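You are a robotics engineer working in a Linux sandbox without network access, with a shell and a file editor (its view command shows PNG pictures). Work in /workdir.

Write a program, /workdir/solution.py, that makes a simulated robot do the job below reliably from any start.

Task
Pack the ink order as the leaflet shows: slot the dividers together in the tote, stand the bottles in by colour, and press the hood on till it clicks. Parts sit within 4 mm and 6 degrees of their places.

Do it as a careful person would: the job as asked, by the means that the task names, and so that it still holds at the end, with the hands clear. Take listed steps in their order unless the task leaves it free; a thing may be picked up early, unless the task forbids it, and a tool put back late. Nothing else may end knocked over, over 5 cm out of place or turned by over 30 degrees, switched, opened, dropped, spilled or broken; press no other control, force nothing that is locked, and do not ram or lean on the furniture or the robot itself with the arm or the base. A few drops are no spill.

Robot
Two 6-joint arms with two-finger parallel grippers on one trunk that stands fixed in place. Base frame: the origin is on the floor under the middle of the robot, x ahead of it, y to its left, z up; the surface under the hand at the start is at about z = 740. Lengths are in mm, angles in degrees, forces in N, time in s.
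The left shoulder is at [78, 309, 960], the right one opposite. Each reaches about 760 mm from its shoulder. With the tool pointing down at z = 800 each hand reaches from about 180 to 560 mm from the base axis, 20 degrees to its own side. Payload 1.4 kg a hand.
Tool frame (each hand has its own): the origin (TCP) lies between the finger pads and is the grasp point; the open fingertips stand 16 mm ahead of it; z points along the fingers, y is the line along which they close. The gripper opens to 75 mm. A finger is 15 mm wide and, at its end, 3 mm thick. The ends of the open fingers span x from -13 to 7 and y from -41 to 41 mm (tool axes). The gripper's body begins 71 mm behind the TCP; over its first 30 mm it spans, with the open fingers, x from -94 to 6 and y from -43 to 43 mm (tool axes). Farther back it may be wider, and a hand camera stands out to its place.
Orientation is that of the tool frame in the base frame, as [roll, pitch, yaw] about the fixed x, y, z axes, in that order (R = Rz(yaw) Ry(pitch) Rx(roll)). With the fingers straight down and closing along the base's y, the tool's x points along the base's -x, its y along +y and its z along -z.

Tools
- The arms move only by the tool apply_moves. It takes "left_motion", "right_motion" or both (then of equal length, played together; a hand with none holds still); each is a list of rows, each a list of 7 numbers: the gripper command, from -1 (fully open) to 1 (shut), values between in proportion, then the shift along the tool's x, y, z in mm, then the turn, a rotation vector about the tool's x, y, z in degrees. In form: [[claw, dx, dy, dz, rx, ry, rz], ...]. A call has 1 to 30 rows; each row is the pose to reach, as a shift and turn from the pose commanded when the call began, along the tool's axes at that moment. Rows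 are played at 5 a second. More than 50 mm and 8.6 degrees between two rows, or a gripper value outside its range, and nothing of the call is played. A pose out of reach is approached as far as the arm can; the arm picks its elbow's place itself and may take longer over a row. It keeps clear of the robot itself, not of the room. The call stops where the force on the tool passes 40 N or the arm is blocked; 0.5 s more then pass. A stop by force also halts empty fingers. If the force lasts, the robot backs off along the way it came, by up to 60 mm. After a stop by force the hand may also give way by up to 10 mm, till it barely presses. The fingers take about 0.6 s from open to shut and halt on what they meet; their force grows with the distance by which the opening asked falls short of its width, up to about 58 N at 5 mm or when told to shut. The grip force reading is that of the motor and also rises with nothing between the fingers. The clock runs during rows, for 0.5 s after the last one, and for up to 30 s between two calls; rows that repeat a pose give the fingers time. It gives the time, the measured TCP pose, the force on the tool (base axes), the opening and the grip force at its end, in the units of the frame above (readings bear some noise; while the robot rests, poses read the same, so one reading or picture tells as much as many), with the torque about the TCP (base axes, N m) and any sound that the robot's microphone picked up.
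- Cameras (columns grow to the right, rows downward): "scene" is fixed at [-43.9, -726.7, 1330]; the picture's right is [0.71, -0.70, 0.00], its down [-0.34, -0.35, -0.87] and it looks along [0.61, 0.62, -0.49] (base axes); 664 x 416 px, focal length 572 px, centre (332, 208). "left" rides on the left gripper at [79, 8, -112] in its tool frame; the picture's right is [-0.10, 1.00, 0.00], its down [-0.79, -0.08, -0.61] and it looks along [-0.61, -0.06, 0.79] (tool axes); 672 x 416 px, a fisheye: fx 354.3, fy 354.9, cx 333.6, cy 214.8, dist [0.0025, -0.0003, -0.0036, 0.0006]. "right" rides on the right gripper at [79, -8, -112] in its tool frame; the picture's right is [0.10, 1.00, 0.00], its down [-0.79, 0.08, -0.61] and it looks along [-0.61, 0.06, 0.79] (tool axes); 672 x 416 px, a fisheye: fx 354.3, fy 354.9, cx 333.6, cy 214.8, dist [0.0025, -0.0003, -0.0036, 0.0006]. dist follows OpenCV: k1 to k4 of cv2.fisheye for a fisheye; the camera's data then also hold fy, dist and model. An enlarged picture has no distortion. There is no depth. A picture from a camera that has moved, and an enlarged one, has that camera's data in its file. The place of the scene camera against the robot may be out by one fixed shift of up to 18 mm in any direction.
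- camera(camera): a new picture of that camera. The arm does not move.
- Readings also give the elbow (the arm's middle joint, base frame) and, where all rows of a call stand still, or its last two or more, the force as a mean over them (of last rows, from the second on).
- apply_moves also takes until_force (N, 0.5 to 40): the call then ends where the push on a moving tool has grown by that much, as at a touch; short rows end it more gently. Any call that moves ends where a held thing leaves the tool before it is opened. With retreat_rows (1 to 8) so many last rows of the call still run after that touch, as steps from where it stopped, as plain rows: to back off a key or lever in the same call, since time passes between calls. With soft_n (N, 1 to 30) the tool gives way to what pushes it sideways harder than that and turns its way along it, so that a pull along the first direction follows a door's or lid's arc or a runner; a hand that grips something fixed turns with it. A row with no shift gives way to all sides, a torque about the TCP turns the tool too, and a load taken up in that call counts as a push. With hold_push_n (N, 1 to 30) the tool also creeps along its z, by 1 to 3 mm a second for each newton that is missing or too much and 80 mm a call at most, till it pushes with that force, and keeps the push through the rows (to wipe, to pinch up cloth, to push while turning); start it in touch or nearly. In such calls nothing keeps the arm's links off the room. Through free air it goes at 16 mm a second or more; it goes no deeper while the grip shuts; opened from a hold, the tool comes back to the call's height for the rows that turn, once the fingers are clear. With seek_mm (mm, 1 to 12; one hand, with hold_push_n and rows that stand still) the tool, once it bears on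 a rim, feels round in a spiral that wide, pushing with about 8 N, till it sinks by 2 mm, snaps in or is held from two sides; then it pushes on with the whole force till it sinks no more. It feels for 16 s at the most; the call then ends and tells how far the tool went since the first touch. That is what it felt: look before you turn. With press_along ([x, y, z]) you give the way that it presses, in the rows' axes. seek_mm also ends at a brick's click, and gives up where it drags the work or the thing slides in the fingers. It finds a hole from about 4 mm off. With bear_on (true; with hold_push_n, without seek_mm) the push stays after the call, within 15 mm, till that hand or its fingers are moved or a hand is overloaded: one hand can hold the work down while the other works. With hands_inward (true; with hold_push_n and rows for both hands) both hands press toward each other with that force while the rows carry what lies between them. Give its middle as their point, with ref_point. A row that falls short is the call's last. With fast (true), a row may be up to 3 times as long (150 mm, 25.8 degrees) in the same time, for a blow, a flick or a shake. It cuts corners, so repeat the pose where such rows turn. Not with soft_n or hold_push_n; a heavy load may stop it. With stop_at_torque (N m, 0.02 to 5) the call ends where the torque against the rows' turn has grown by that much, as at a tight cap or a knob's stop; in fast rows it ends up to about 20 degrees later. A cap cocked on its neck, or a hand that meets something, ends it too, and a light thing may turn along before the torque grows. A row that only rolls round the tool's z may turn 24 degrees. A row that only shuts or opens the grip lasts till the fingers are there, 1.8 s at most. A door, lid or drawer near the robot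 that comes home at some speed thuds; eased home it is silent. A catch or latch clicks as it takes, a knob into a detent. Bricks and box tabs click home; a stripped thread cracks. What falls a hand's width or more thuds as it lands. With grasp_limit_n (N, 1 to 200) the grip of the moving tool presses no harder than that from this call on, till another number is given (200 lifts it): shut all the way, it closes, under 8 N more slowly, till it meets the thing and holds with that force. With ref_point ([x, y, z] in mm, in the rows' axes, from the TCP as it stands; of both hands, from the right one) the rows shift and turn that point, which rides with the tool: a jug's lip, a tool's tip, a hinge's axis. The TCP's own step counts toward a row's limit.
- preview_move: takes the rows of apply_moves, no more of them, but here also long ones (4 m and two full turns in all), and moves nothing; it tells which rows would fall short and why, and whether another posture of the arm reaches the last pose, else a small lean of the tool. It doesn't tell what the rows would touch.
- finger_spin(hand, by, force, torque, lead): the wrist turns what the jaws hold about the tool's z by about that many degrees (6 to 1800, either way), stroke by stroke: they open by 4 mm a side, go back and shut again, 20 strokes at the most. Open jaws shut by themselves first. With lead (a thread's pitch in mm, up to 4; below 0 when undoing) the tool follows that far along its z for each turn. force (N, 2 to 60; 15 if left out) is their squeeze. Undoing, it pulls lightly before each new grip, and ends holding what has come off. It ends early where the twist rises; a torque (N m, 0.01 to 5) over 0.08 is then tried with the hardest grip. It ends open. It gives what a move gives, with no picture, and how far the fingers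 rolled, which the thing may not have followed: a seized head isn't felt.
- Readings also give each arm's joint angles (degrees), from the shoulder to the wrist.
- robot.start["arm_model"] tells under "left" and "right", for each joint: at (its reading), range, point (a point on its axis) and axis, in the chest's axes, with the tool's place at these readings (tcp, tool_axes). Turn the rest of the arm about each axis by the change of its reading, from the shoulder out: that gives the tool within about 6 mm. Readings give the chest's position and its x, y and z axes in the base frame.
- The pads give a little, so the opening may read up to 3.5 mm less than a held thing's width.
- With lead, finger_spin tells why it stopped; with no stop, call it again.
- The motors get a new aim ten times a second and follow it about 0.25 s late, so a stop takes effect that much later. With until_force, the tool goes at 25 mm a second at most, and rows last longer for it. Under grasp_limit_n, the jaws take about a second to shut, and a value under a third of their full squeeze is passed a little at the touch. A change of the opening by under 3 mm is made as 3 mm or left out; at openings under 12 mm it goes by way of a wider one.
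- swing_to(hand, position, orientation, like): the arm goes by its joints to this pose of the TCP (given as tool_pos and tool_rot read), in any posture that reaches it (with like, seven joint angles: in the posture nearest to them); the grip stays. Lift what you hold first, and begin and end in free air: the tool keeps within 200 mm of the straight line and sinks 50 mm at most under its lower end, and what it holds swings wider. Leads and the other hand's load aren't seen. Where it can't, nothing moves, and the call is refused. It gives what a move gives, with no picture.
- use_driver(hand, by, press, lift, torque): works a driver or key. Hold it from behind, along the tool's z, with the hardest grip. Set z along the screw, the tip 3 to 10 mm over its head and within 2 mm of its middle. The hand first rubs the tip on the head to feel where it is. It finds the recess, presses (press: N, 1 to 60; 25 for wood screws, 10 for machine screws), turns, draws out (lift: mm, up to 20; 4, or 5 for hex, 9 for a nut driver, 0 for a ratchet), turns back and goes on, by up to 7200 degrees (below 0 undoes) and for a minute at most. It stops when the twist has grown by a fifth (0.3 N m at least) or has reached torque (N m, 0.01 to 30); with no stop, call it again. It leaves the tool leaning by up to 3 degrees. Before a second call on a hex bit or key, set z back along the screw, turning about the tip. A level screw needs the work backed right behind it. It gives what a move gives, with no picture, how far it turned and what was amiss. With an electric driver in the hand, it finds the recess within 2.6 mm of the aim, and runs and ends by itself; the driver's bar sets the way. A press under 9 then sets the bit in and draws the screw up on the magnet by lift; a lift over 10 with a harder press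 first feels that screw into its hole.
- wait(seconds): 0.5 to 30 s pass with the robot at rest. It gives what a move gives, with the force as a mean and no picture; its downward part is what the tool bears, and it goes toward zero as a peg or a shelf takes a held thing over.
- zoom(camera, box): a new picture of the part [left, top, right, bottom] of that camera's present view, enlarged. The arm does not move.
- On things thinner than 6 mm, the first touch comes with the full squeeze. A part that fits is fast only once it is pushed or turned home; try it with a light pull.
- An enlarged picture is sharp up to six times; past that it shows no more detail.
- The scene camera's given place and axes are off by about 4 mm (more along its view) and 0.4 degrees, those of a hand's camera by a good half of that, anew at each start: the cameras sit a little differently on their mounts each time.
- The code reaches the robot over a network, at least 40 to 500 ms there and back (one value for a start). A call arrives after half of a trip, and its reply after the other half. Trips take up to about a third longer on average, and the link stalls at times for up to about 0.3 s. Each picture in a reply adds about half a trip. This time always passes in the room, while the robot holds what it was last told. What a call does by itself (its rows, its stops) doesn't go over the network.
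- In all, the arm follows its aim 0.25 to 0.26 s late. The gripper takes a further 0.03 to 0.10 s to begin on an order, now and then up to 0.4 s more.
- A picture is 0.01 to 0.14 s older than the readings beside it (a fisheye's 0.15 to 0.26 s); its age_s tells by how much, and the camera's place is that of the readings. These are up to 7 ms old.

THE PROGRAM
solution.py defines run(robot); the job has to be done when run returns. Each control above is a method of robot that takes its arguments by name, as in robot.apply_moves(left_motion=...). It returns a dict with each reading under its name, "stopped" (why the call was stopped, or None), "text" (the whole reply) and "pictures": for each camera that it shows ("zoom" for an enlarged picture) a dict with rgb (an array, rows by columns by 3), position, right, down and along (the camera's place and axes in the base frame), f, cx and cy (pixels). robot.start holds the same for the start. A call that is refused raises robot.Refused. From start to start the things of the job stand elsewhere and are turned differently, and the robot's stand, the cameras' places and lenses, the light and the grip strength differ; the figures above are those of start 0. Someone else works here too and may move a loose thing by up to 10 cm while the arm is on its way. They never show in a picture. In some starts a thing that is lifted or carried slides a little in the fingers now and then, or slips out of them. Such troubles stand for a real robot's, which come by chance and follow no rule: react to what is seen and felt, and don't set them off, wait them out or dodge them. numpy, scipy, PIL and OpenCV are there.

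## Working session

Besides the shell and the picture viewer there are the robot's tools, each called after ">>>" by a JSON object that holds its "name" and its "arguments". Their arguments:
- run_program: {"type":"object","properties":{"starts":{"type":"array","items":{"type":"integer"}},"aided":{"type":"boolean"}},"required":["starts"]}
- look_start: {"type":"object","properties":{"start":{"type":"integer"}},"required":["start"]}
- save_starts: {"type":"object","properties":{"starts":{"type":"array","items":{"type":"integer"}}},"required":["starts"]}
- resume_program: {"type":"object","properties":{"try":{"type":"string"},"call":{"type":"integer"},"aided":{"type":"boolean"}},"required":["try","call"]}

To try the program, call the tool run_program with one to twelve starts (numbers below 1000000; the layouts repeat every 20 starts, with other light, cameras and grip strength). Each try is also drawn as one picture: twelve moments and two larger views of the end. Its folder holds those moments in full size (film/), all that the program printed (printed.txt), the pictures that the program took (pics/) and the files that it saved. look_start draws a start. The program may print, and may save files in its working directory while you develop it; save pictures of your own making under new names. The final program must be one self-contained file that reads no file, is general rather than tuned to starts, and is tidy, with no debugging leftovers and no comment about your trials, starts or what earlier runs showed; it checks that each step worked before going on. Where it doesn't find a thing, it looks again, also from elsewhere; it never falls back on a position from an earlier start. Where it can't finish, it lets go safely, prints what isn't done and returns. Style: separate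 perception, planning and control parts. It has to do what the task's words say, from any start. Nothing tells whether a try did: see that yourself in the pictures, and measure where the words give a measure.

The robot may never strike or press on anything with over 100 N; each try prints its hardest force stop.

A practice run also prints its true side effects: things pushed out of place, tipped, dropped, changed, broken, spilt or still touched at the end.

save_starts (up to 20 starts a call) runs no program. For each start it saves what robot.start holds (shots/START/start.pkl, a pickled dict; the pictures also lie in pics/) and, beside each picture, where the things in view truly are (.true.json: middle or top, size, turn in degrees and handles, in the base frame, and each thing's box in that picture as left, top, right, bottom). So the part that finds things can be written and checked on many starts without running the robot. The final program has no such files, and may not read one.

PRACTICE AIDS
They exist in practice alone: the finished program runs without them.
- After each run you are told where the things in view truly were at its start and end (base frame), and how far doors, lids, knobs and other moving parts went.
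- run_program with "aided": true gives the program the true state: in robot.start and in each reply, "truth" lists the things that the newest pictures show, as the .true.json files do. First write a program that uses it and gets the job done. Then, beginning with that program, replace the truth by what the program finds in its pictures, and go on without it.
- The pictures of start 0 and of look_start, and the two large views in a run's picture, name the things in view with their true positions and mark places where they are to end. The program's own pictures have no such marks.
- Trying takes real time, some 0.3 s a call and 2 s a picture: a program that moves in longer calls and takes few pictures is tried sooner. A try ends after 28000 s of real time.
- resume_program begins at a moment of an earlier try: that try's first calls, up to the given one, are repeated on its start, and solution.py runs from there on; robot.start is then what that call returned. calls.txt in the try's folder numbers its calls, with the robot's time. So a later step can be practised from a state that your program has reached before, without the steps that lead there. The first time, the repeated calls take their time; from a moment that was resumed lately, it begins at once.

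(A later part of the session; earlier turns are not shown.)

```bash
cd /workdir; cat src/30_vision* src/40_scene*
```

```text
# =============================================================================
# Perception, part 1: pictures, colours, and fitting shapes to their edges.
# =============================================================================

# For each material the range of log(red / green) and log(blue / green).
HUES = {
    PLASTIC: ((-0.36, 0.04), (0.00, 0.36)),
    WOOD: ((0.02, 0.75), (-0.80, -0.15)),
    CARD: ((-0.05, 0.55), (-0.85, -0.15)),
    LABEL: ((-0.20, 0.20), (-0.22, 0.18)),
    BLACK: ((-0.28, 0.22), (-0.25, 0.28)),
    BLUE: ((-1.50, -0.15), (0.42, 1.60)),
    RED: ((0.70, 3.00), (-0.50, 0.60)),
    YELLOW: ((0.00, 0.45), (-3.00, -0.80)),
    GREEN: ((-0.70, -0.20), (-0.48, -0.08)),
}


def likeness(rgb, material):
    """How well colours agree with a material, from 0 to 1."""
    if material not in HUES:
        return np.ones(rgb.shape[:-1], np.float32)
    logs = np.log(rgb + np.float32(6))
    miss = 0
    for channel, (low, high) in zip((0, 2), HUES[material]):
        hue = logs[..., channel] - logs[..., 1]
        miss = miss + (hue - np.clip(hue, low, high)) ** 2
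    return np.exp(-miss / np.float32(2 * 0.06 ** 2))


class View:
    """A picture with its camera.  Points are given in the camera's frame."""

    def __init__(self, picture):
        self.rgb = picture["rgb"].astype(np.float32)
        axes = nearest_rotation([picture[name] for name in ("right", "down", "along")])
        self.camera = pose(picture["position"], axes)
        self.focal = np.array([picture["f"], picture.get("fy", picture["f"])])
        self.centre = np.array([picture["cx"], picture["cy"]]) - 0.5
        self.fisheye = picture.get("model") == "fisheye"
        self.distortion = np.array(picture["dist"] if self.fisheye else np.zeros(4), float)
        self.size = np.array(self.rgb.shape[1::-1])
        self._likeness = {}

    def _bend(self, angle):
        return 1 + sum(k * angle ** (2 * i + 2) for i, k in enumerate(self.distortion))

    def project(self, points):
        points = np.asarray(points, float)
        if not self.fisheye:
            return points[..., :2] / np.maximum(points[..., 2:], 1e-3) * self.focal + self.centre
        angle = np.arctan2(np.linalg.norm(points[..., :2], axis=-1, keepdims=True), points[..., 2:])
        return unit(points[..., :2]) * angle * self._bend(angle) * self.focal + self.centre

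    def rays(self, pixels):
        flat = (np.asarray(pixels, float) - self.centre) / self.focal
        if not self.fisheye:
            return unit(np.concatenate([flat, np.ones_like(flat[..., :1])], -1))
        bent = np.linalg.norm(flat, axis=-1, keepdims=True)
        angle = bent / self._bend(bent)
        return np.concatenate([unit(flat) * np.sin(angle), np.cos(angle)], -1)

    def contains(self, pixels, border=0):
        return np.all((pixels >= border) & (pixels <= self.size - 1 - border), axis=-1)

    def sample(self, pixels):
        """Colours at an array of (rows, columns, 2) pixel places."""
        return cv2.remap(self.rgb, pixels.astype(np.float32), None, cv2.INTER_LINEAR,
                         borderMode=cv2.BORDER_REPLICATE)

    def likeness_at(self, pixels, material, blur):
        """The likeness to a material round (rows, columns, 2) pixel places."""
        if (material, blur) not in self._likeness:
            half = cv2.resize(self.rgb, None, fx=0.5, fy=0.5, interpolation=cv2.INTER_AREA)
            alike = likeness(half, material)
            if material == BLACK:
                alike *= np.clip(4 - 5 * half[..., 1] / np.median(half[..., 1]), 0, 1)
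            self._likeness[material, blur] = cv2.GaussianBlur(alike, (0, 0), blur / 2)
        return cv2.remap(self._likeness[material, blur], (pixels / 2 - 0.25).astype(np.float32), None,
                         cv2.INTER_LINEAR, borderValue=0.3)


def trace(placed, rays):
    """What rays from the camera meet among (body, pose in the camera's frame) pairs."""
    distance = np.full(len(rays), 1e5)
    material, owner = np.full(len(rays), OTHER), np.full(len(rays), -1)
    normal = np.zeros((len(rays), 3))
    for index, (body, frame) in enumerate(placed):
        found = body.hit(inverse(frame)[:3, 3], rays @ frame[:3, :3])
        nearer = found[0] < distance
        distance[nearer], material[nearer], owner[nearer] = found[0][nearer], found[1][nearer], index
        normal[nearer] = found[2][nearer] @ frame[:3, :3].T
    return distance, material, normal, owner


class EdgeSet:
    """The visible edge points of one body, and the picture's edges that may be theirs."""

    CANDIDATES = 6

    def __init__(self, view, placed, index, reach, spacing=4.0):
        self.view, self.index = view, index
        self._predict(placed, spacing)
        self._search(reach)

    def _predict(self, placed, spacing):
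        view, (body, frame) = self.view, placed[self.index]
        points, directions = body.outline(inverse(frame)[:3, 3], spacing)
        seen = apply(frame, points)
        pixels = view.project(seen)
        along = view.project(apply(frame, points + 0.5 * directions)) - pixels
        keep = view.contains(pixels, 5) & (seen[:, 2] > 5) & (np.linalg.norm(along, axis=1) > 0.15)
        keep[keep] = trace(placed, unit(seen[keep]))[0] > np.linalg.norm(seen[keep], axis=1) - 1.5
        points, seen, pixels = points[keep], seen[keep], pixels[keep]
        across = unit(along[keep]) @ np.array([[0.0, 1.0], [-1.0, 0.0]])
        rays = [view.rays(pixels + step * across) for step in (-3.0, -1.0, 1.0, 3.0)]
        depth, material, normal, owner = (
            part.reshape(4, len(points), *part.shape[1:]) for part in trace(placed, np.vstack(rays)))

        def step_between(i, j):
            gap = np.abs(np.sum((rays[j] * depth[j][:, None] - rays[i] * depth[i][:, None]) * normal[i], 1))
            return (gap > 4) & ((owner[i] >= 0) | (owner[j] >= 0)) | (material[i] != material[j])

        def crease_between(i, j):
            return np.linalg.norm(normal[i] - normal[j], axis=1) > 0.45

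        crowded = step_between(0, 1) | step_between(2, 3)
        busy = crease_between(0, 1) | crease_between(2, 3)
        keep = ~crowded & (step_between(1, 2) | crease_between(1, 2) & ~busy)
        keep &= (material != HAND).all(0) & (owner[1:3] == self.index).any(0)
        _, first = np.unique(np.round(points[keep] / 0.3), axis=0, return_index=True)
        keep = np.flatnonzero(keep)[first]
        self.points, self.pixels, self.across = points[keep], pixels[keep], across[keep]
        self.sides = material[1:3, keep]
        self.scale = view.focal[0] / np.linalg.norm(seen[keep], axis=1)

    def _search(self, reach):
        count = len(self.points)
        self.places, self.merits = np.zeros((2, count, self.CANDIDATES))
        if not count:
            return
        half = int(np.clip(reach * np.median(self.scale), 5, 70))
        steps = np.arange(-half - 2, half + 3.0)
        line = self.pixels[:, None] + steps[:, None] * self.across[:, None]
        along = self.across[:, None, ::-1] * [1, -1]
        profile = np.mean([self.view.sample(line + k * along) for k in (-2.4, -0.8, 0.8, 2.4)], 0)
        slope = np.linalg.norm(profile[:, 2:] - profile[:, :-2], axis=2)
        before, here, after = slope[:, :-2], slope[:, 1:-1], slope[:, 2:]
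        sides = profile[:, :-4], profile[:, 4:]
        contrast = np.maximum(here - 2.0, 0) / (8 + 0.1 * profile[:, 2:-2].mean(2))
        merit = contrast / (contrast + 0.6) * ((here >= before) & (here > after))
        merit *= self.view.contains(line[:, 2:-2], 2)
        for colours, materials in zip(sides, self.sides):
            for material in np.unique(materials):
                rows = materials == material
                merit[rows] *= 0.05 + 0.95 * likeness(colours[rows], material)
        peak = steps[2:-2] + np.clip(0.5 * (after - before) / (2 * here - before - after + 1e-6), -1, 1)
        best = np.argsort(-merit, axis=1)[:, :self.CANDIDATES]
        self.merits = np.take_along_axis(merit, best, 1)
        self.places = np.take_along_axis(peak, best, 1)

    def moved(self, frame):
        """How far each point has moved across its edge, in pixels, with the body at frame."""
        return np.sum((self.view.project(apply(frame, self.points)) - self.pixels) * self.across, 1)

    def pull(self, frame, blur):
        """For each point the way to its likeliest edge, and a weight."""
        sigma = np.maximum(blur * self.scale, 0.8)[:, None]
        gaps = self.places - self.moved(frame)[:, None]
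        belief = self.merits * np.exp(-0.5 * (gaps / sigma) ** 2)
        total = belief.sum(1)
        return (belief * gaps).sum(1) / (total + 1e-9), total / (total + 0.15) / sigma[:, 0] ** 2

    def support(self, frame):
        """For each point the merit of the edge that it lies on."""
        gaps = self.places - self.moved(frame)[:, None]
        return (self.merits * np.exp(-0.5 * (gaps / 1.2) ** 2)).max(1, initial=0)


@dataclass
class Fit:
    frame: np.ndarray      # the body's pose in the camera's frame
    support: float         # the mean merit of the edges under its outline, 0 to 1
    points: int
    doubt: np.ndarray      # the covariance of its shift and turn


def fit_body(view, body, expected, spread, others=(), reach=8.0, start=None, spacing=4.0):
    """Fit one body to the picture's edges, among other bodies that may hide it.

    spread is the doubt about the expected pose: standard deviations of the shift
    and turn along the body's axes, or their covariance.  reach is how far its
    outline may be from the picture's, in mm.
    """
    spread = np.asarray(spread, float)
    prior = np.linalg.inv(spread) if spread.ndim == 2 else np.diag(spread ** -2.0)
    frame, information = expected if start is None else start, prior
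    while True:
        edges = EdgeSet(view, [(body, frame), *others], 0, reach, spacing)
        if len(edges.points) < 8:
            return Fit(frame, 0.0, len(edges.points), np.linalg.inv(prior))
        for blur in reach * np.array([0.5, 0.35, 0.25, 0.18, 0.12, 0.12]):
            gaps, weights = edges.pull(frame, blur)
            now = edges.moved(frame)
            slopes = np.array([edges.moved(nudge(frame, 0.01 * e)) - now for e in np.eye(6)]) / 0.01
            weights = weights * spacing / 12.0
            information = prior + (slopes * weights) @ slopes.T
            wish = slopes @ (weights * gaps) + prior @ offset(frame, expected)
            frame = nudge(frame, np.linalg.solve(information, wish))
        if reach < 2.0:
            return Fit(frame, float(edges.support(frame).mean()), len(edges.points),
                       np.linalg.inv(information))
        reach /= 2.5


def colour_probes(view, body, frame, others, step):
    """Points on the body with their materials, and points beside it, where these must be absent."""
    corners = view.project(apply(frame, body.corners))
    pitch = step * view.focal[0] / np.linalg.norm(apply(frame, body.middle))
    low = np.maximum(corners.min(0) - 4 * pitch, 0)
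    high = np.minimum(corners.max(0) + 4 * pitch, view.size)
    if np.any(high - low < 4 * pitch):
        return np.zeros((0, 3)), np.zeros(0, int), np.zeros(0)
    grid = np.stack(np.meshgrid(*(np.arange(a, b, pitch) for a, b in zip(low, high))), -1)
    rays = view.rays(grid.reshape(-1, 2))
    depth, material, _, owner = trace([(body, frame), *others], rays)
    inside = (owner == 0).reshape(grid.shape[:2])
    away, nearest = distance_transform_edt(~inside, return_indices=True)
    nearest = np.ravel_multi_index(nearest, inside.shape).ravel()
    keep = (away.ravel() < 3.1) & (owner <= 0) & inside.any()
    keep &= np.isin(material[nearest], list(HUES))
    points = apply(inverse(frame), rays * depth[nearest, None])
    return points[keep], material[nearest][keep], np.where(owner == 0, 1.0, -0.7)[keep]


def search_body(view, body, expected, spread, others=(), step=9.0, seed=0):
    """A rough pose from the colours alone: rounds of random guesses, each about the last one's best."""
    random = np.random.default_rng(seed)
    spread = np.asarray(spread, float)
    cloud = spread if spread.ndim == 2 else np.diag(spread ** 2)
    prior, mean = np.linalg.inv(cloud), np.zeros(6)
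    for blur in (12, 9, 7, 5, 4, 3, 3, 2, 2, 2):
        frame = nudge(expected, mean)
        points, materials, weights = colour_probes(view, body, frame, others, step)
        if len(points) < 10:
            break
        steps = random.multivariate_normal(mean, cloud, 240)
        turns = Rotation.from_rotvec(steps[:, 3:], degrees=True).as_matrix()
        pixels = view.project(apply(expected, points @ turns.transpose(0, 2, 1) + steps[:, None, :3]))
        score = -0.002 * np.sum(steps @ prior * steps, 1)
        for material in np.unique(materials):
            mine = materials == material
            share = weights[mine] / np.sqrt(mine.sum() * len(mine))
            score += view.likeness_at(pixels[:, mine], material, blur) @ share
        best = steps[np.argsort(-score)[:24]]
        cloud = 0.3 * cloud + 0.7 * (best - mean).T @ (best - mean) / len(best)
        mean = best.mean(0)
    return nudge(expected, mean)


def find_body(view, body, expected, spread, others=(), enough=0.5, tries=4, marker=None):
    """Fit a body where it is expected, and failing that wherever its colours show it to be."""
    best = fit_body(view, body, expected, spread, others)
    for seed in range(tries):
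        if best.support >= enough and best.points >= 30:
            break
        marker = marker or body
        start = search_body(view, marker, expected, spread, others, min(9, marker.radius / 10), seed)
        fit = fit_body(view, body, expected, spread, others, start=start)
        best = max(best, fit, key=lambda found: found.support * min(found.points, 60))
    return best


# =============================================================================
# Perception, part 2: where the hands and the things truly are.
# =============================================================================

class Failure(Exception):
    """A step that could not be done."""


class Calibration:
    """A Kalman filter over the errors of both arms' readings, with the tote as its landmark.

    An arm has an offset in each joint and one of the tool; the tote has x, y and yaw.
    """

    def __init__(self, linkages):
        self.linkages = linkages
        self.slices = {"left": slice(0, 12), "right": slice(12, 24)}
        self.state = np.r_[np.zeros(24), 540.0, -30.0, 0.0]
        self.doubt = np.diag(np.r_[np.tile([1, 3, 4, 4, 2, 3.5, 3, 3, 3, 0.5, 0.5, 0.5], 2), 45, 60, 6] ** 2)
        self.last = {side: linkage.at for side, linkage in linkages.items()}
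        for side, y in (("left", 150), ("right", -150)):
            joints = linkages[side].solve(pose([480, y, 850], tool_rotation(0, 20)))[0]
            slopes = slopes_of(lambda change: self.tool(side, joints, change)[:3, 3], 27)
            self._update(slopes, np.zeros(3), np.eye(3) * 6.0 ** 2)

    def tool(self, side, joints, change=0):
        errors = (self.state + change)[self.slices[side]]
        return nudge(self.linkages[side].forward(joints + errors[:6])[0], errors[6:])

    def tote(self, change=0):
        x, y, yaw = (self.state + change)[24:]
        return upright([x, y, TABLE], yaw)

    def joints(self, side, tools):
        """The readings at which the tool truly has these poses, and the room left to the limits."""
        linkage, errors = self.linkages[side], self.state[self.slices[side]]
        joints, slack = linkage.solve(np.asarray(tools) @ inverse(nudge(np.eye(4), errors[6:])))
        return joints - errors[:6], np.minimum(slack, linkage.room(joints - errors[:6]))

    def drift(self, side, joints):
        """The errors change a little with the posture, and the joints have some play."""
        moved = np.abs(joints - self.last[side])
        play = np.minimum(moved, [0.2, 0.1, 0.1, 0.1, 0.1, 0.1]) + 0.012 * moved + 0.02
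        shift = 0.3 + 0.02 * np.linalg.norm(moved)
        index = np.arange(27)[self.slices[side]]
        self.doubt[index, index] += np.r_[play, [shift] * 3, [shift / 6] * 3] ** 2
        self.last[side] = joints

    def expect(self, side, joints, mount, frame=None):
        """A thing's pose in the camera's frame, and its slopes by the state; the tote by default."""
        def seen(change=0):
            where = self.tote(change) if frame is None else frame
            return inverse(self.tool(side, joints, change) @ mount) @ where

        self.drift(side, joints)
        expected = seen()
        return expected, slopes_of(lambda change: offset(expected, seen(change)), 27)

    def learn(self, side, joints, mount, fit):
        """Take in a fit of the tote."""
        noise = fit.doubt + np.diag([0.15, 0.15, 0.15, 0.05, 0.05, 0.05]) ** 2
        before, doubt = self.state.copy(), self.doubt.copy()
        for _ in range(3):
            self.doubt = doubt.copy()
            expected, slopes = self.expect(side, joints, mount)
            surprise = offset(expected, fit.frame) + slopes @ (self.state - before)
            self.state = before.copy()
            self._update(slopes, surprise, noise)

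    def _update(self, slopes, surprise, noise):
        gain = self.doubt @ slopes.T @ np.linalg.inv(slopes @ self.doubt @ slopes.T + noise)
        self.state = self.state + gain @ surprise
        self.doubt = self.doubt - gain @ slopes @ self.doubt
        self.doubt = (self.doubt + self.doubt.T) / 2


@dataclass(eq=False)
class Thing:
    name: str
    body: Body                  # its shape in pictures
    hull: Body                  # its shape as an obstacle
    place: np.ndarray           # its pose in its holder's frame
    holder: object = None       # a hand, the tote, or None for the table
    colour: int = OTHER

    @property
    def frame(self):
        return self.place if self.holder is None else self.holder.frame @ self.place

    def move_to(self, frame, holder=None):
        self.holder = holder
        self.place = frame if holder is None else inverse(holder.frame) @ frame


class Tote:
    name, body, hull, holder, colour = "tote", TOTE, TOTE_HULL, None, OTHER

    def __init__(self, calibration):
        self.calibration = calibration

    @property
    def frame(self):
        return self.calibration.tote()


class Scene:
    """What is known of the things, and how pictures bring it up to date."""

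    def __init__(self, calibration, hands):
        self.calibration, self.hands = calibration, hands
        self.tote = Tote(calibration)
        self.things = [self.tote]
        self.rack = self.hood = None
        self.dividers = []

    def add(self, thing):
        self.things.append(thing)
        return thing

    def loose_bottles(self, colours=BOTTLES):
        return [thing for thing in self.things if thing.colour in colours and thing.holder is None]

    def hiding(self, hand, *apart):
        """The bodies that may hide something from a hand's camera, in the camera's frame."""
        to_camera = inverse(hand.camera)
        placed = [(hand_body(other.opening, 3 if other is hand else 4), to_camera @ other.frame)
                  for other in self.hands.values()]
        return placed + [(HANDLE if thing is self.hood else thing.body, to_camera @ thing.frame)
                         for thing in self.things if thing not in apart]

    @staticmethod
    def with_parts(thing, parts):
        return joined([(thing.body, np.eye(4))] + [(p.body, p.place) for p in parts]) if parts else thing.body

    def spread(self, hand, frame, own):
        """The doubt about a thing's pose in a hand's picture: its own, and that about the hand."""
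        slopes = self.calibration.expect(hand.side, hand.joints, hand.mount, frame)[1]
        return np.diag(np.square(own)) + slopes @ self.calibration.doubt @ slopes.T

    @staticmethod
    def fix_on_fingers(hand, view):
        """Correct the camera's place on a hand by where its picture shows the open fingers."""
        stated, body = inverse(hand.stated_mount), fingertips_body()
        fits = [fit_body(view, body, stated, [2, 2, 1.2, 0.1, 0.1, 0.1], reach=4.0, spacing=2.0,
                         start=nudge(stated, [x, y, 0, 0, 0, 0]))
                for x, y in itertools.product((-2.5, 0, 2.5), (-3, 0, 3))]
        hand.mount = inverse(max(fits, key=lambda fit: fit.support).frame)

    def fix_on_tote(self, hand, view):
        """Correct a hand's readings by where its picture shows the tote."""
        state = (hand.side, hand.joints, hand.mount)
        expected, slopes = self.calibration.expect(*state)
        spread = slopes @ self.calibration.doubt @ slopes.T + np.diag([2, 2, 2, 0.6, 0.6, 0.6]) ** 2
        parts = self.dividers if all(divider.holder is self.tote for divider in self.dividers) else []
        others, body = self.hiding(hand, self.tote, *parts), self.with_parts(self.tote, parts)
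        fit = find_body(view, Body(body.solids + NEST.solids), expected, spread, others, 0.45)
        fit = fit_body(view, body, expected, spread, others + [(NEST, fit.frame)], 3.0, fit.frame)
        if fit.support < 0.36 or fit.points < 50:
            return False
        self.calibration.learn(*state, fit)
        return True

    def measure(self, hand, view, thing, own, least=0.4, guesses=None, tries=4):
        """Update a thing's pose from a hand's picture; own is the doubt about each guess at it."""
        parts = [part for part in self.things if part.holder is thing]
        body = self.with_parts(thing, parts)
        others, marker = self.hiding(hand, thing, *parts), HANDLE if thing is self.hood else None
        fit = max((find_body(view, body, inverse(hand.camera) @ guess, self.spread(hand, guess, own), others,
                             tries=tries, marker=marker) for guess in guesses or [thing.frame]),
                  key=lambda found: found.support * min(found.points, 60))
        if fit.support < least or fit.points < 20:
            return False
        thing.move_to(hand.camera @ fit.frame, thing.holder)
        return True

    def find_rack(self, hand, view):
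        """The rack with its five dividers, to the left of the tote."""
        rack = Thing("rack", FULL_RACK, RACK_HULL, self.tote.frame @ pose([-10, 250, 0]))
        if not self.measure(hand, view, rack, [35, 20, 1, 0.3, 0.3, 7], 0.48):
            return False
        self.rack = self.add(Thing("rack", RACK, RACK_HULL, rack.frame))
        for length, place in zip(RACK_LENGTHS, RACK_PLACES):
            name = "long divider" if length == LONG else "short divider"
            self.dividers.append(self.add(Thing(name, DIVIDERS[length], DIVIDERS[length], place, self.rack)))
        return True

    def find_hood(self, hand, view):
        """The hood on the table, by its yellow handle."""
        count, _, stats, middles = cv2.connectedComponentsWithStats(
            (likeness(view.rgb, YELLOW) > 0.5).astype(np.uint8))
        if self.hood is None:
            self.hood = self.add(Thing("hood", HOOD, HOOD_HULL, pose([0, 2000, TABLE])))
        for blob in sorted(range(1, count), key=lambda index: -stats[index, cv2.CC_STAT_AREA])[:3]:
            spot = on_level(hand.camera, view.rays(middles[blob]), TABLE + HOOD_SIZE[2] + HANDLE_SIZE[2] / 2)
            if stats[blob, cv2.CC_STAT_AREA] < 150 or not 200 < spot[0] < 850:
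                continue
            for yaw in (yaw_of(self.hood.frame), -35, 35):
                if self.measure(hand, view, self.hood, [6, 6, 1, 0.3, 0.3, 15], 0.42,
                                [upright([*spot[:2], TABLE], yaw)]):
                    return True
        return False

    def find_bottles(self, hand, view):
        """Bring the bottles on the table up to date: add the new ones and forget those that are gone."""
        unseen = self.loose_bottles()
        taken = [(thing.hull, thing.frame) for thing in self.things if thing not in unseen]
        for colour, spot in bottle_spots(view, hand.camera):
            if (any(body.clearance(apply(inverse(frame), [spot + 10 * UP]))[0] < 18 for body, frame in taken)
                    or self.in_view(hand, view, spot + BOTTLE_TOP, *unseen)[1].mean() < 0.5):
                continue
            known = [old for old in unseen if np.linalg.norm(spot - old.frame[:3, 3]) < 35]
            bottle = next((old for old in known if old.colour == colour), None) or Thing(
                f"{COLOUR_NAMES[colour]} bottle", BOTTLES[colour], BOTTLE_HULL, pose(spot), colour=colour)
            if self.measure(hand, view, bottle, [6, 6, 1, 0.3, 0.3, 0.1], 0.42, [pose(spot)], tries=0):
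                taken.append((bottle.hull, bottle.frame))
                unseen = [old for old in unseen if old not in known]
                self.things = [thing for thing in self.things if thing not in known] + [bottle]
        for bottle in unseen:
            if self.colour_share(hand, view, bottle) < 0.35:
                self.things.remove(bottle)

    def in_view(self, hand, view, points, *apart):
        """The points' pixels, and which of the points the picture shows."""
        seen = apply(inverse(hand.camera), points)
        pixels = view.project(seen)
        free = trace(self.hiding(hand, *apart), unit(seen))[0] > np.linalg.norm(seen, axis=1)
        return pixels, free & view.contains(pixels, 5) & (seen[:, 2] > 0)

    def colour_share(self, hand, view, bottle):
        """How much of a bottle's top has its colour in a picture; not a number if that is hidden."""
        pixels, shown = self.in_view(hand, view, apply(bottle.frame, BOTTLE_TOP), bottle)
        return view.likeness_at(pixels[None, shown], bottle.colour, 1.5).mean() if shown.mean() > 0.45 else np.nan


def bottle_spots(view, camera):
    """The places on the table where the colours are those of a bottle, as (colour, place), best first."""
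    grid = np.stack(np.meshgrid(np.arange(200, 800, 4), np.arange(-680, 300, 4), TABLE), -1)[:, :, 0]
    facing = np.arctan2(camera[1, 3] - grid[..., 1], camera[0, 3] - grid[..., 0])

    def ring(radius, height, angles):
        return [grid + np.stack([radius * np.cos(a), radius * np.sin(a), height + 0 * a], -1)
                for a in facing + np.radians(angles)[:, None, None]]

    coloured = [grid + point for point in BOTTLE_TOP] + ring(BOTTLE_RADIUS, 55, [-45, 0, 45])
    plain = ring(BOTTLE_RADIUS, 44, [-45, 0, 45]) + ring(CAP_RADIUS + 4, BOTTLE_HEIGHT, [130, 180, 230])
    coloured, plain = ([view.project(apply(inverse(camera), p)) for p in part] for part in (coloured, plain))
    found = []
    for colour in BOTTLES:
        inside, beside = (np.mean([view.likeness_at(pixels, colour, 1.0) for pixels in part], 0)
                          for part in (coloured, plain))
        score = cv2.GaussianBlur(inside - 0.45 * beside, (0, 0), 0.7)
        peaks = (inside > 0.6) & (score == cv2.dilate(score, np.ones((7, 7))))
        found += [(merit, colour, spot) for merit, spot in zip(score[peaks], grid[peaks])]
    return [(colour, spot) for _, colour, spot in sorted(found, key=lambda item: -item[0])[:60]]


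def on_level(camera, rays, height):
    """Where rays from a camera meet a level plane."""
    rays = rays @ camera[:3, :3].T
    return camera[:3, 3] + rays * (height - camera[2, 3]) / np.minimum(rays[..., 2:], -1e-3)
```

```bash
cd /workdir; cat src/50_planning* src/60_control*
```

```text
# =============================================================================
# Planning: grasps, clearances and paths.
# =============================================================================

AMPLE = 30.0            # a clearance beyond which more makes no difference
FINGER_CREDIT = 9.0     # the fingers may come this much closer to things than the rest of the hand
RELAY_COST = 45.0       # of setting a bottle down on its way
DIVIDER_OPENING, BOTTLE_OPENING, HOOD_OPENING = 18.0, 44.0, 36.0


def obstacles(scene, *apart):
    """What a hand must keep clear of, as (body, pose) pairs."""
    placed = [(thing.hull, thing.frame) for thing in scene.things if thing not in apart]
    return placed + [(LEAFLET_HULL, scene.tote.frame)]


def clearance(frames, points, placed):
    """For each pose, the least distance of the points that ride on it from the table and the bodies."""
    frames = np.asarray(frames)
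    cloud = (points @ frames[:, :3, :3].transpose(0, 2, 1) + frames[:, None, :3, 3]).reshape(-1, 3)
    least = np.minimum(cloud[:, 2] - TABLE, AMPLE)
    for body, frame in placed:
        local = apply(inverse(frame), cloud)
        near = np.all((local > body.corners.min(0) - AMPLE) & (local < body.corners.max(0) + AMPLE), 1)
        if near.any():
            least[near] = np.minimum(least[near], body.clearance(local[near]))
    return least.reshape(len(frames), -1).min(1)


def hand_clearance(tools, opening, placed):
    fingers, rest = hand_probes(opening)
    return np.minimum(clearance(tools, fingers, placed) + FINGER_CREDIT, clearance(tools, rest, placed))


def within_reach(hand, tool, pivot, most=40):
    """The joints for a pose, tipped toward the robot about a pivot if it is out of reach, and that tip."""
    outward = unit((tool[:3, 3] - hand.linkage.points[0]) * [1, 1, 0])
    tips = np.arange(0, most + 0.1, 0.5)
    joints, room = hand.joints_for([turned_about(tool, pivot, tip * np.cross(outward, UP)) for tip in tips])
    first = np.flatnonzero(room >= 1)
    return (joints[first[0]], tips[first[0]]) if len(first) else (None, np.inf)


def straight_path(hand, *goals, pivot=(0, 0, 0), step=10.0):
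    """Joints along straight lines of the tool; pivot is in the tool frame."""
    tools = []
    for start, goal in zip((hand.frame, *goals), goals):
        change = offset(start, goal)
        count = int(max(np.linalg.norm(change[:3]), 3 * np.linalg.norm(change[3:])) / step) + 1
        tools += [nudge(start, change * share) for share in np.arange(1, count + 1) / count]
    path = [within_reach(hand, tool, apply(tool, pivot))[0] for tool in tools]
    if any(joints is None for joints in path):
        raise Failure(f"the {hand.side} hand cannot reach there")


def free_path(scene, hand, goal_joints):
    """Joints from here to the goal, over an arch as high as it takes to clear the things."""
    start, load = hand.joints, hand.load
    placed = obstacles(scene, load) + [(hand_body(other.opening, 10), other.frame)
                                       for other in scene.hands.values() if other is not hand]
    change = offset(hand.frame, hand.tool_at(goal_joints))
    count = int(max(np.linalg.norm(change[:3]) / 18, np.linalg.norm(change[3:]) / 3.5,
                    np.abs(goal_joints - start).max() / 4)) + 3
    share = np.linspace(0, 1, count + 1)
    progress = (1 - np.cos(np.pi * share)) / 2
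    best = (-np.inf, None)
    for arch in (0, 2, 4, 7, 10, 14):
        path = start + np.outer(progress, goal_joints - start)
        path[:, 1] -= arch * np.minimum(1, 1.3 * np.sin(np.pi * share))
        tools = np.array([hand.tool_at(joints) for joints in path])
        gaps = hand_clearance(tools, hand.opening, placed)
        if load is not None:
            gaps = np.minimum(gaps, clearance(tools @ load.place, surface_points(load.hull), placed))
        wanted = np.minimum(22, np.minimum(gaps[0] - 2 + 90 * progress, gaps[-1] - 2 + 90 * (1 - progress)))
        shortfall = np.min(gaps - wanted)
        if shortfall >= 0:
            return path[1:]
        if shortfall > best[0]:
            best = (shortfall, path[1:])
    if best[0] < -16:
        raise Failure(f"the {hand.side} hand has no free way")
    return best[1]


def surface_points(body):
    return np.vstack([body.corners, Body.outline(body, None, 15.0)[0]])


@dataclass
class End:
    """Where a thing is taken from or put: the poses that will do, each with its cost."""
    thing: object
    options: list
    top: float              # the hand must also reach the thing with its foot at this height


@dataclass
class Transfer:
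    """One hand's way of taking a thing from where it is to a goal."""
    hand: object
    thing: object
    source: np.ndarray      # the thing's pose, among those that look the same
    grip: np.ndarray        # the tool's pose in the thing's frame
    goal: np.ndarray
    cost: float


def alike(frame, yaws, cost=0.0):
    return [(nudge(frame, [0, 0, 0, 0, 0, yaw]), cost) for yaw in yaws]


def rate_end(scene, hand, end, grips, opening):
    """For each grip the cost of the best option, by the room to move and to things, and that option."""
    frames, costs = (np.array(column) for column in zip(*end.options))
    tools = frames[:, None] @ np.array([grip for grip, _ in grips])
    raised = tools.copy()
    raised[..., 2, 3] += end.top - frames[:, None, 2, 3]
    joints, room = hand.joints_for(tools)
    room = np.minimum(room, hand.joints_for(raised)[1])
    gaps = np.zeros_like(room)
    if (room >= 1).any():
        gaps[room >= 1] = hand_clearance(tools[room >= 1], opening, obstacles(scene, end.thing))
    costs = (costs[:, None] + np.where(gaps < 5, np.inf, 0.35 * np.maximum(24 - gaps, 0) ** 2)
             + 0.15 * np.maximum(22 - room, 0) ** 2 + 0.04 * np.abs(joints[..., 5]) + 0.1 * np.abs(joints[..., 4] - 90))
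    return costs.min(0), frames[costs.argmin(0)]


def plan_transfers(scene, hands, sources, goals, grips, opening):
    """For each source and each goal the cheapest transfer; hands and grips come with their costs."""
    table = [[Transfer(None, source.thing, None, None, None, np.inf) for _ in goals] for source in sources]
    for hand, hand_cost in hands:
        rated = [[rate_end(scene, hand, end, grips, opening) for end in ends] for ends in (sources, goals)]
        for (i, (taking, taken)), (j, (putting, put)) in itertools.product(*map(enumerate, rated)):
            costs = hand_cost + taking + putting + [cost for _, cost in grips]
            k = costs.argmin()
            if costs[k] < table[i][j].cost:
                table[i][j] = Transfer(hand, sources[i].thing, taken[k], grips[k][0], put[k], costs[k])
    return table


def cheapest(transfers):
    return min(transfers, key=lambda transfer: transfer.cost)


def plan_divider(scene, dividers, seat, length):
    """A divider is gripped on its top edge between the slots, by fingers that lean along it.

    Far away it may be let go once it is in its guides, and go in leaning toward the robot.
    """
    spots = {LONG: {-85: 12, -70: 9, -25: 0, -12: 3, 0: 8, 12: 3, 25: 0}, SHORT: {-60: 11, -50: 9, -3: 0}}[length]
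    grips = [(pose([x, 0, DIVIDER_HEIGHT - 10], tool_rotation(0, lean)), cost + 0.5 * abs(lean - 20))
             for x, cost in spots.items() for lean in np.arange(5, 71, 2.5)]
    endings = [(0, 0, 0), (18, 0, 20), (34, 0, 30)]
    if length == LONG:
        endings += [(42, 0, 36)] + [(45, s * roll, 36 + 5 * roll) for roll in (4, 8, 10, 12) for s in (-1, 1)]
    options = [(frame @ pose([0, 0, height], turn([roll, 0, 0])), cost) for height, roll, cost in endings
               for frame, _ in alike(scene.tote.frame @ seat, (0, 180))]
    goal = End(None, options, TABLE + (TOTE_RIM if length == LONG else DIVIDER_TOP) + 5)
    sources = [End(divider, alike(divider.frame, (0, 180)), TABLE + 25) for divider in dividers]
    hands = [(scene.hands["left"], 0), (scene.hands["right"], 25)]
    return cheapest(row[0] for row in plan_transfers(scene, hands, sources, [goal], grips, DIVIDER_OPENING))


def bottle_end(bottle, position, top):
    return End(bottle, alike(pose(position), np.arange(-90, 91, 10)), TABLE + top)


def plan_bottle(scene, bottles, cells):
    """The next move: a bottle to the cell that is hardest to reach, or first to a better place on the table."""
    grips = [(pose([0, 0, BOTTLE_HEIGHT - 9], tool_rotation(0, lean)), 0.025 * (lean - 20) ** 2)
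             for lean in np.arange(10, 61, 2.5)]
    hands = [(scene.hands["right"], 0), (scene.hands["left"], 8)]
    sources = [bottle_end(bottle, bottle.frame[:3, 3], 20) for bottle in bottles]
    goals = [bottle_end(None, apply(scene.tote.frame, cell), DIVIDER_TOP + 10) for cell in cells]
    table = plan_transfers(scene, hands, sources, goals, grips, BOTTLE_OPENING)
    cell = max(range(len(cells)), key=lambda j: cheapest(row[j] for row in table).cost)
    direct = cheapest(row[cell] for row in table)
    if direct.cost < RELAY_COST + 40:
        return direct, cells[cell]
    spots = [bottle_end(None, spot, 20) for spot in free_spots(scene, BOTTLE_RADIUS + 28)]
    onward = [row[0].cost for row in plan_transfers(scene, hands, spots, [goals[cell]], grips, BOTTLE_OPENING)]
    relays = [(transfer.cost + cost + RELAY_COST, transfer) for row in
              plan_transfers(scene, hands, sources, spots, grips, BOTTLE_OPENING) for transfer, cost in zip(row, onward)]
    cost, relay = min(relays, key=lambda pair: pair[0], default=(np.inf, None))
    return (relay, None) if cost < direct.cost else (direct, cells[cell])


def free_spots(scene, radius):
    """Places on the table with nothing near them."""
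    spots = np.array([(x, y, TABLE) for x in range(360, 561, 50) for y in range(-420, 141, 56)], float)
    gaps = np.min([body.clearance(apply(inverse(frame), spots + 10 * UP)) for body, frame in obstacles(scene)], 0)
    return spots[gaps > radius]


@dataclass
class Gate:
    """A level that a point of a thing has to pass on its way in; poses are in the tote's frame."""
    key: list               # that point, in the thing's frame
    goal: np.ndarray        # the thing's pose as it passes
    tolerances: list = ()   # of its shift and turn about the point; the third is for the hovering height
    way: list = ()          # or else the poses by which it feels its way through


def divider_gates(seat, length, roll):
    """A divider goes in with its front raised and a little ahead, is drawn back to the wall, and is levelled."""
    end = length / 2

    def tipped(along, ahead, level, tip):
        lifted = seat @ pose([ahead + along, 0, level - TOTE_FLOOR], turn([roll, 0, 0]) @ turn([0, -tip, 0]))
        return lifted @ pose([-along, 0, 0])

    if length == LONG:
        first = Gate([-end, 0, 0], tipped(-end, 3, TOTE_RIM, 4), [2, 1.5, 3, 2, 1.3, 0.9])
        stations = [(-4, 3, 3.2), (-3, -7, 0.5) if abs(roll) > 5 else (-3, -12, 1)]
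    else:
        first = Gate([0, 0, 0], tipped(0, 4.5, DIVIDER_TOP, 5.5), [2.5, 1.5, 3, 1.5, 2, 1.5])
        stations = [(4, 4, 5), (-4, 2, 4.5), (-3, -14, 2)]
    way = [tipped(end, ahead, TOTE_RIM + level, tip) for ahead, level, tip in stations]
    return [first, Gate([end, 0, 0], tipped(end, 0, TOTE_RIM, 0), way=way)]


def bottle_gates(seat):
    return [Gate([0, 0, 0], shifted(seat, DIVIDER_HEIGHT * UP), [1.1, 1.1, 3, 1.6, 1.6, 30])]


def plan_press(scene, point):
    """A hand, and its pose with the shut fingertips on a point."""
    grips = [(pose(rotation=tool_rotation(0, lean)) @ pose([2, 0, -16]), abs(lean - 10.0))
             for lean in np.arange(5, 51, 2.5)]
    end = End(None, alike(pose(point + 10 * UP), np.arange(-60, 61, 5)), point[2] + 25)
    hands = [(hand, 0) for hand in scene.hands.values()]
    best = plan_transfers(scene, hands, [end], [end], grips, 0)[0][0]
    if best.hand is None:
        raise Failure("no hand can press there")
    return best.hand, shifted(best.goal @ best.grip, -10 * UP)


# =============================================================================
# Control: one hand, on joints that are soft, stick and have play.
# =============================================================================

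JOINT_SCATTER = np.array([0.12, 0.3, 0.5, 0.2, 0.12, 0.15])     # of the places where the joints stop
SWIVEL_PLAY = 0.3
SHOULDER = np.eye(6)[1]
WIDE_VIEW = [70, 0, 600, 60]


class Trail:
    """Learns how far each joint stops from its aim: a sag, and a dead band against its motion."""

    def __init__(self):
        self.state = np.c_[np.zeros(6), [0.25, 0.85, 0.45, 0.5, 0.42, 0.45]]
        self.doubt = np.array([np.diag([0.1, 0.1]) ** 2] * 6)

    def lead(self, directions):
        return self.state[:, 0] + directions * self.state[:, 1]

    def unsettle(self, by):
        self.doubt[:, 0, 0] += np.square(by)

    def learn(self, lag, directions):
        self.unsettle(0.04)
        for joint in np.flatnonzero(directions):
            slope, doubt = np.array([1, directions[joint]]), self.doubt[joint]
            gain = doubt @ slope / (slope @ doubt @ slope + JOINT_SCATTER[joint] ** 2)
            self.state[joint] += gain * np.clip(lag[joint] - slope @ self.state[joint], -1, 1)
            doubt -= np.outer(gain, slope @ doubt)


class Hand:
    def __init__(self, robot, side, calibration):
        self.robot, self.side, self.calibration = robot, side, calibration
        self.linkage = calibration.linkages[side]
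        self._take(robot.start)
        self.aim, self.aim_known = self.read, True
        self.mount = self.stated_mount = inverse(self.read) @ View(robot.start["pictures"][side]).camera
        self.trail = Trail()
        self.play = 0.0                 # where the first joint stands in its play
        self.stuck = np.zeros(6)        # the ways that joints failed to go at the last step
        self.claw, self.load = -1.0, None

    @property
    def frame(self):
        return self.tool_at(self.joints)

    @property
    def camera(self):
        return self.frame @ self.mount

    def tool_at(self, joints):
        return self.calibration.tool(self.side, joints)

    def joints_for(self, tools):
        return self.calibration.joints(self.side, tools)

    def _take(self, reply):
        angles = Rotation.from_euler("xyz", reply[f"{self.side}_tool_rot"], degrees=True)
        self._set(pose(reply[f"{self.side}_tool_pos"], angles.as_matrix()))
        self.opening = float(reply[f"{self.side}_grip_width"])
        self.force = np.array(reply[f"{self.side}_wrist_force"], float)
        self.reply = reply

    def _set(self, read):
        self.read, self.joints = read, self.linkage.solve(read)[0]

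    def look(self, points=None):
        """A picture of the whole view below the fingers, or an enlarged one of some points."""
        box = WIDE_VIEW if points is None else self._box(points)
        view = View(self.robot.zoom(camera=self.side, box=box)["pictures"]["zoom"])
        self._set(view.camera @ inverse(self.stated_mount))
        return view

    def _box(self, points):
        lens = View(self.robot.start["pictures"][self.side])
        seen = apply(inverse(self.camera), points)
        flat = seen[:, :2] / np.maximum(seen[:, 2:], 1)
        middle, half = (flat.min(0) + flat.max(0)) / 2, np.ptp(flat, axis=0).max() / 2 + 0.03
        left, right = lens.project([[middle[0] + s * half, middle[1], 1] for s in (-1, 1)])
        row = (left[1] + right[1]) / 2
        if half > 0.9 or row < 10 or left[0] < 0 or right[0] > lens.size[0]:
            return WIDE_VIEW
        return [int(left[0]), int(row) - 10, int(right[0]), int(row) + 10]

    def _play(self, aims, **options):
        """Send the joints' aims, a row each.  Tells why the call stopped, if it did."""
        poses = [self.linkage.forward(aim)[0] for aim in aims]
        before, rows = self.joints, []
        for target in poses:
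            start = rows[-1] if rows else self.aim
            change = offset(start, target)
            count = int(max(np.linalg.norm(change[:3]) / 45, np.linalg.norm(change[3:]) / 8)) + 1
            rows += [nudge(start, change * (k + 1) / count) for k in range(count)]
        stopped = None
        while rows and not stopped:
            batch, rows = rows[:30], rows[30:]
            motion = [[self.claw, *map(float, offset(self.aim, row))] for row in batch]
            self._take(self.robot.apply_moves(**{f"{self.side}_motion": motion}, **options))
            stopped = self.reply["stopped"]
            if stopped or "out of reach" in self.reply["text"]:
                self.aim, self.aim_known = self.read, False
            else:
                self.aim = batch[-1]
        swivel, self.stuck = self.joints[0] - before[0], np.zeros(6)
        self.play = np.clip(self.play + swivel, -SWIVEL_PLAY / 2, SWIVEL_PLAY / 2)
        return stopped

    def _learn(self, directions):
        if self.aim_known:
            self.trail.learn(self.linkage.solve(self.aim)[0] - self.joints, directions)

    def follow(self, path, touching=False):
        """Go through these joint angles, with each aim led by the joint's dead band."""
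        aims, last, directions = [], self.joints, np.zeros(6)
        for joints in path:
            directions = np.clip(directions + (joints - last) / 0.15, -1, 1)
            aims.append(joints + self.trail.lead(directions))
            last = joints
        stopped = self._play(aims + aims[-1:])
        if not touching:
            self._learn(np.trunc(directions))
        return stopped

    def step(self, change, touching=False):
        """Turn some joints a little, and leave the others stuck where they are."""
        before, directions = self.joints, np.sign(change)
        lead, lag = self.trail.lead(directions), self.linkage.solve(self.aim)[0] - before
        start = before + np.where(self.stuck * directions > 0, directions * np.maximum(directions * lead, directions * lag), lead)
        start[0] += (directions[0] * SWIVEL_PLAY / 2 - self.play) * abs(directions[0])
        count = int(np.abs(change).max() / 0.8) + 1
        self._play([start + change * min(k, count) / count for k in range(1, count + 2)])
        moved = directions * (self.joints - before)
        self.stuck = directions * (moved < 0.4 * np.abs(change))
        if not touching:
            self._learn(directions * (moved > 0.2))

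    def creep(self, miss, touching=False):
        """Make miss(joints), a vector of errors in units of their tolerances, smaller.

        Every joint that moves adds some error, so only those move that are worth it.
        Tells whether any did.
        """
        now, slopes = miss(self.joints), slopes_of(lambda change: miss(self.joints + change), 6)
        scatter = np.sum(slopes ** 2, 0) * JOINT_SCATTER ** 2
        best = (np.inf, np.zeros(6))
        for chosen in itertools.product((0, 1), repeat=6):
            used = slopes * chosen
            change = -np.linalg.solve(used.T @ used + 0.01 * np.eye(6), used.T @ now)
            cost = np.sum((used @ change + now) ** 2) + scatter @ chosen + 0.01 * change @ change
            if cost < best[0] and self.linkage.room(self.joints + change) > -3:
                best = (cost, change)
        if best[1].any():
            self.step(best[1], touching)
        return best[1].any()

    def lowered(self, joints, rider, height):
        """The joints after the shoulder alone has brought a frame that rides on the tool to a height."""
        here, there = ((self.tool_at(joints + angle * SHOULDER) @ rider)[2, 3] for angle in (0, 1))
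        return joints + SHOULDER * (height - here) / (there - here)

    def set_opening(self, opening):
        self.claw = 1 - 2 * opening / FULL_OPENING
        self._play([self.linkage.solve(self.aim)[0]] * 2)

    def reset_aim(self):
        """After a stop the commanded pose is not known; in free air, command one outright."""
        if not self.aim_known:
            self.aim, self.aim_known = self.read, True
            angles = Rotation.from_matrix(self.read[:3, :3]).as_euler("xyz", degrees=True)
            try:
                self._take(self.robot.swing_to(
                    hand=self.side, position=self.read[:3, 3].tolist(), orientation=angles.tolist(),
                    like=list(map(float, self.reply[f"{self.side}_joint angles"]))))
            except self.robot.Refused:
                self.aim_known = False
```

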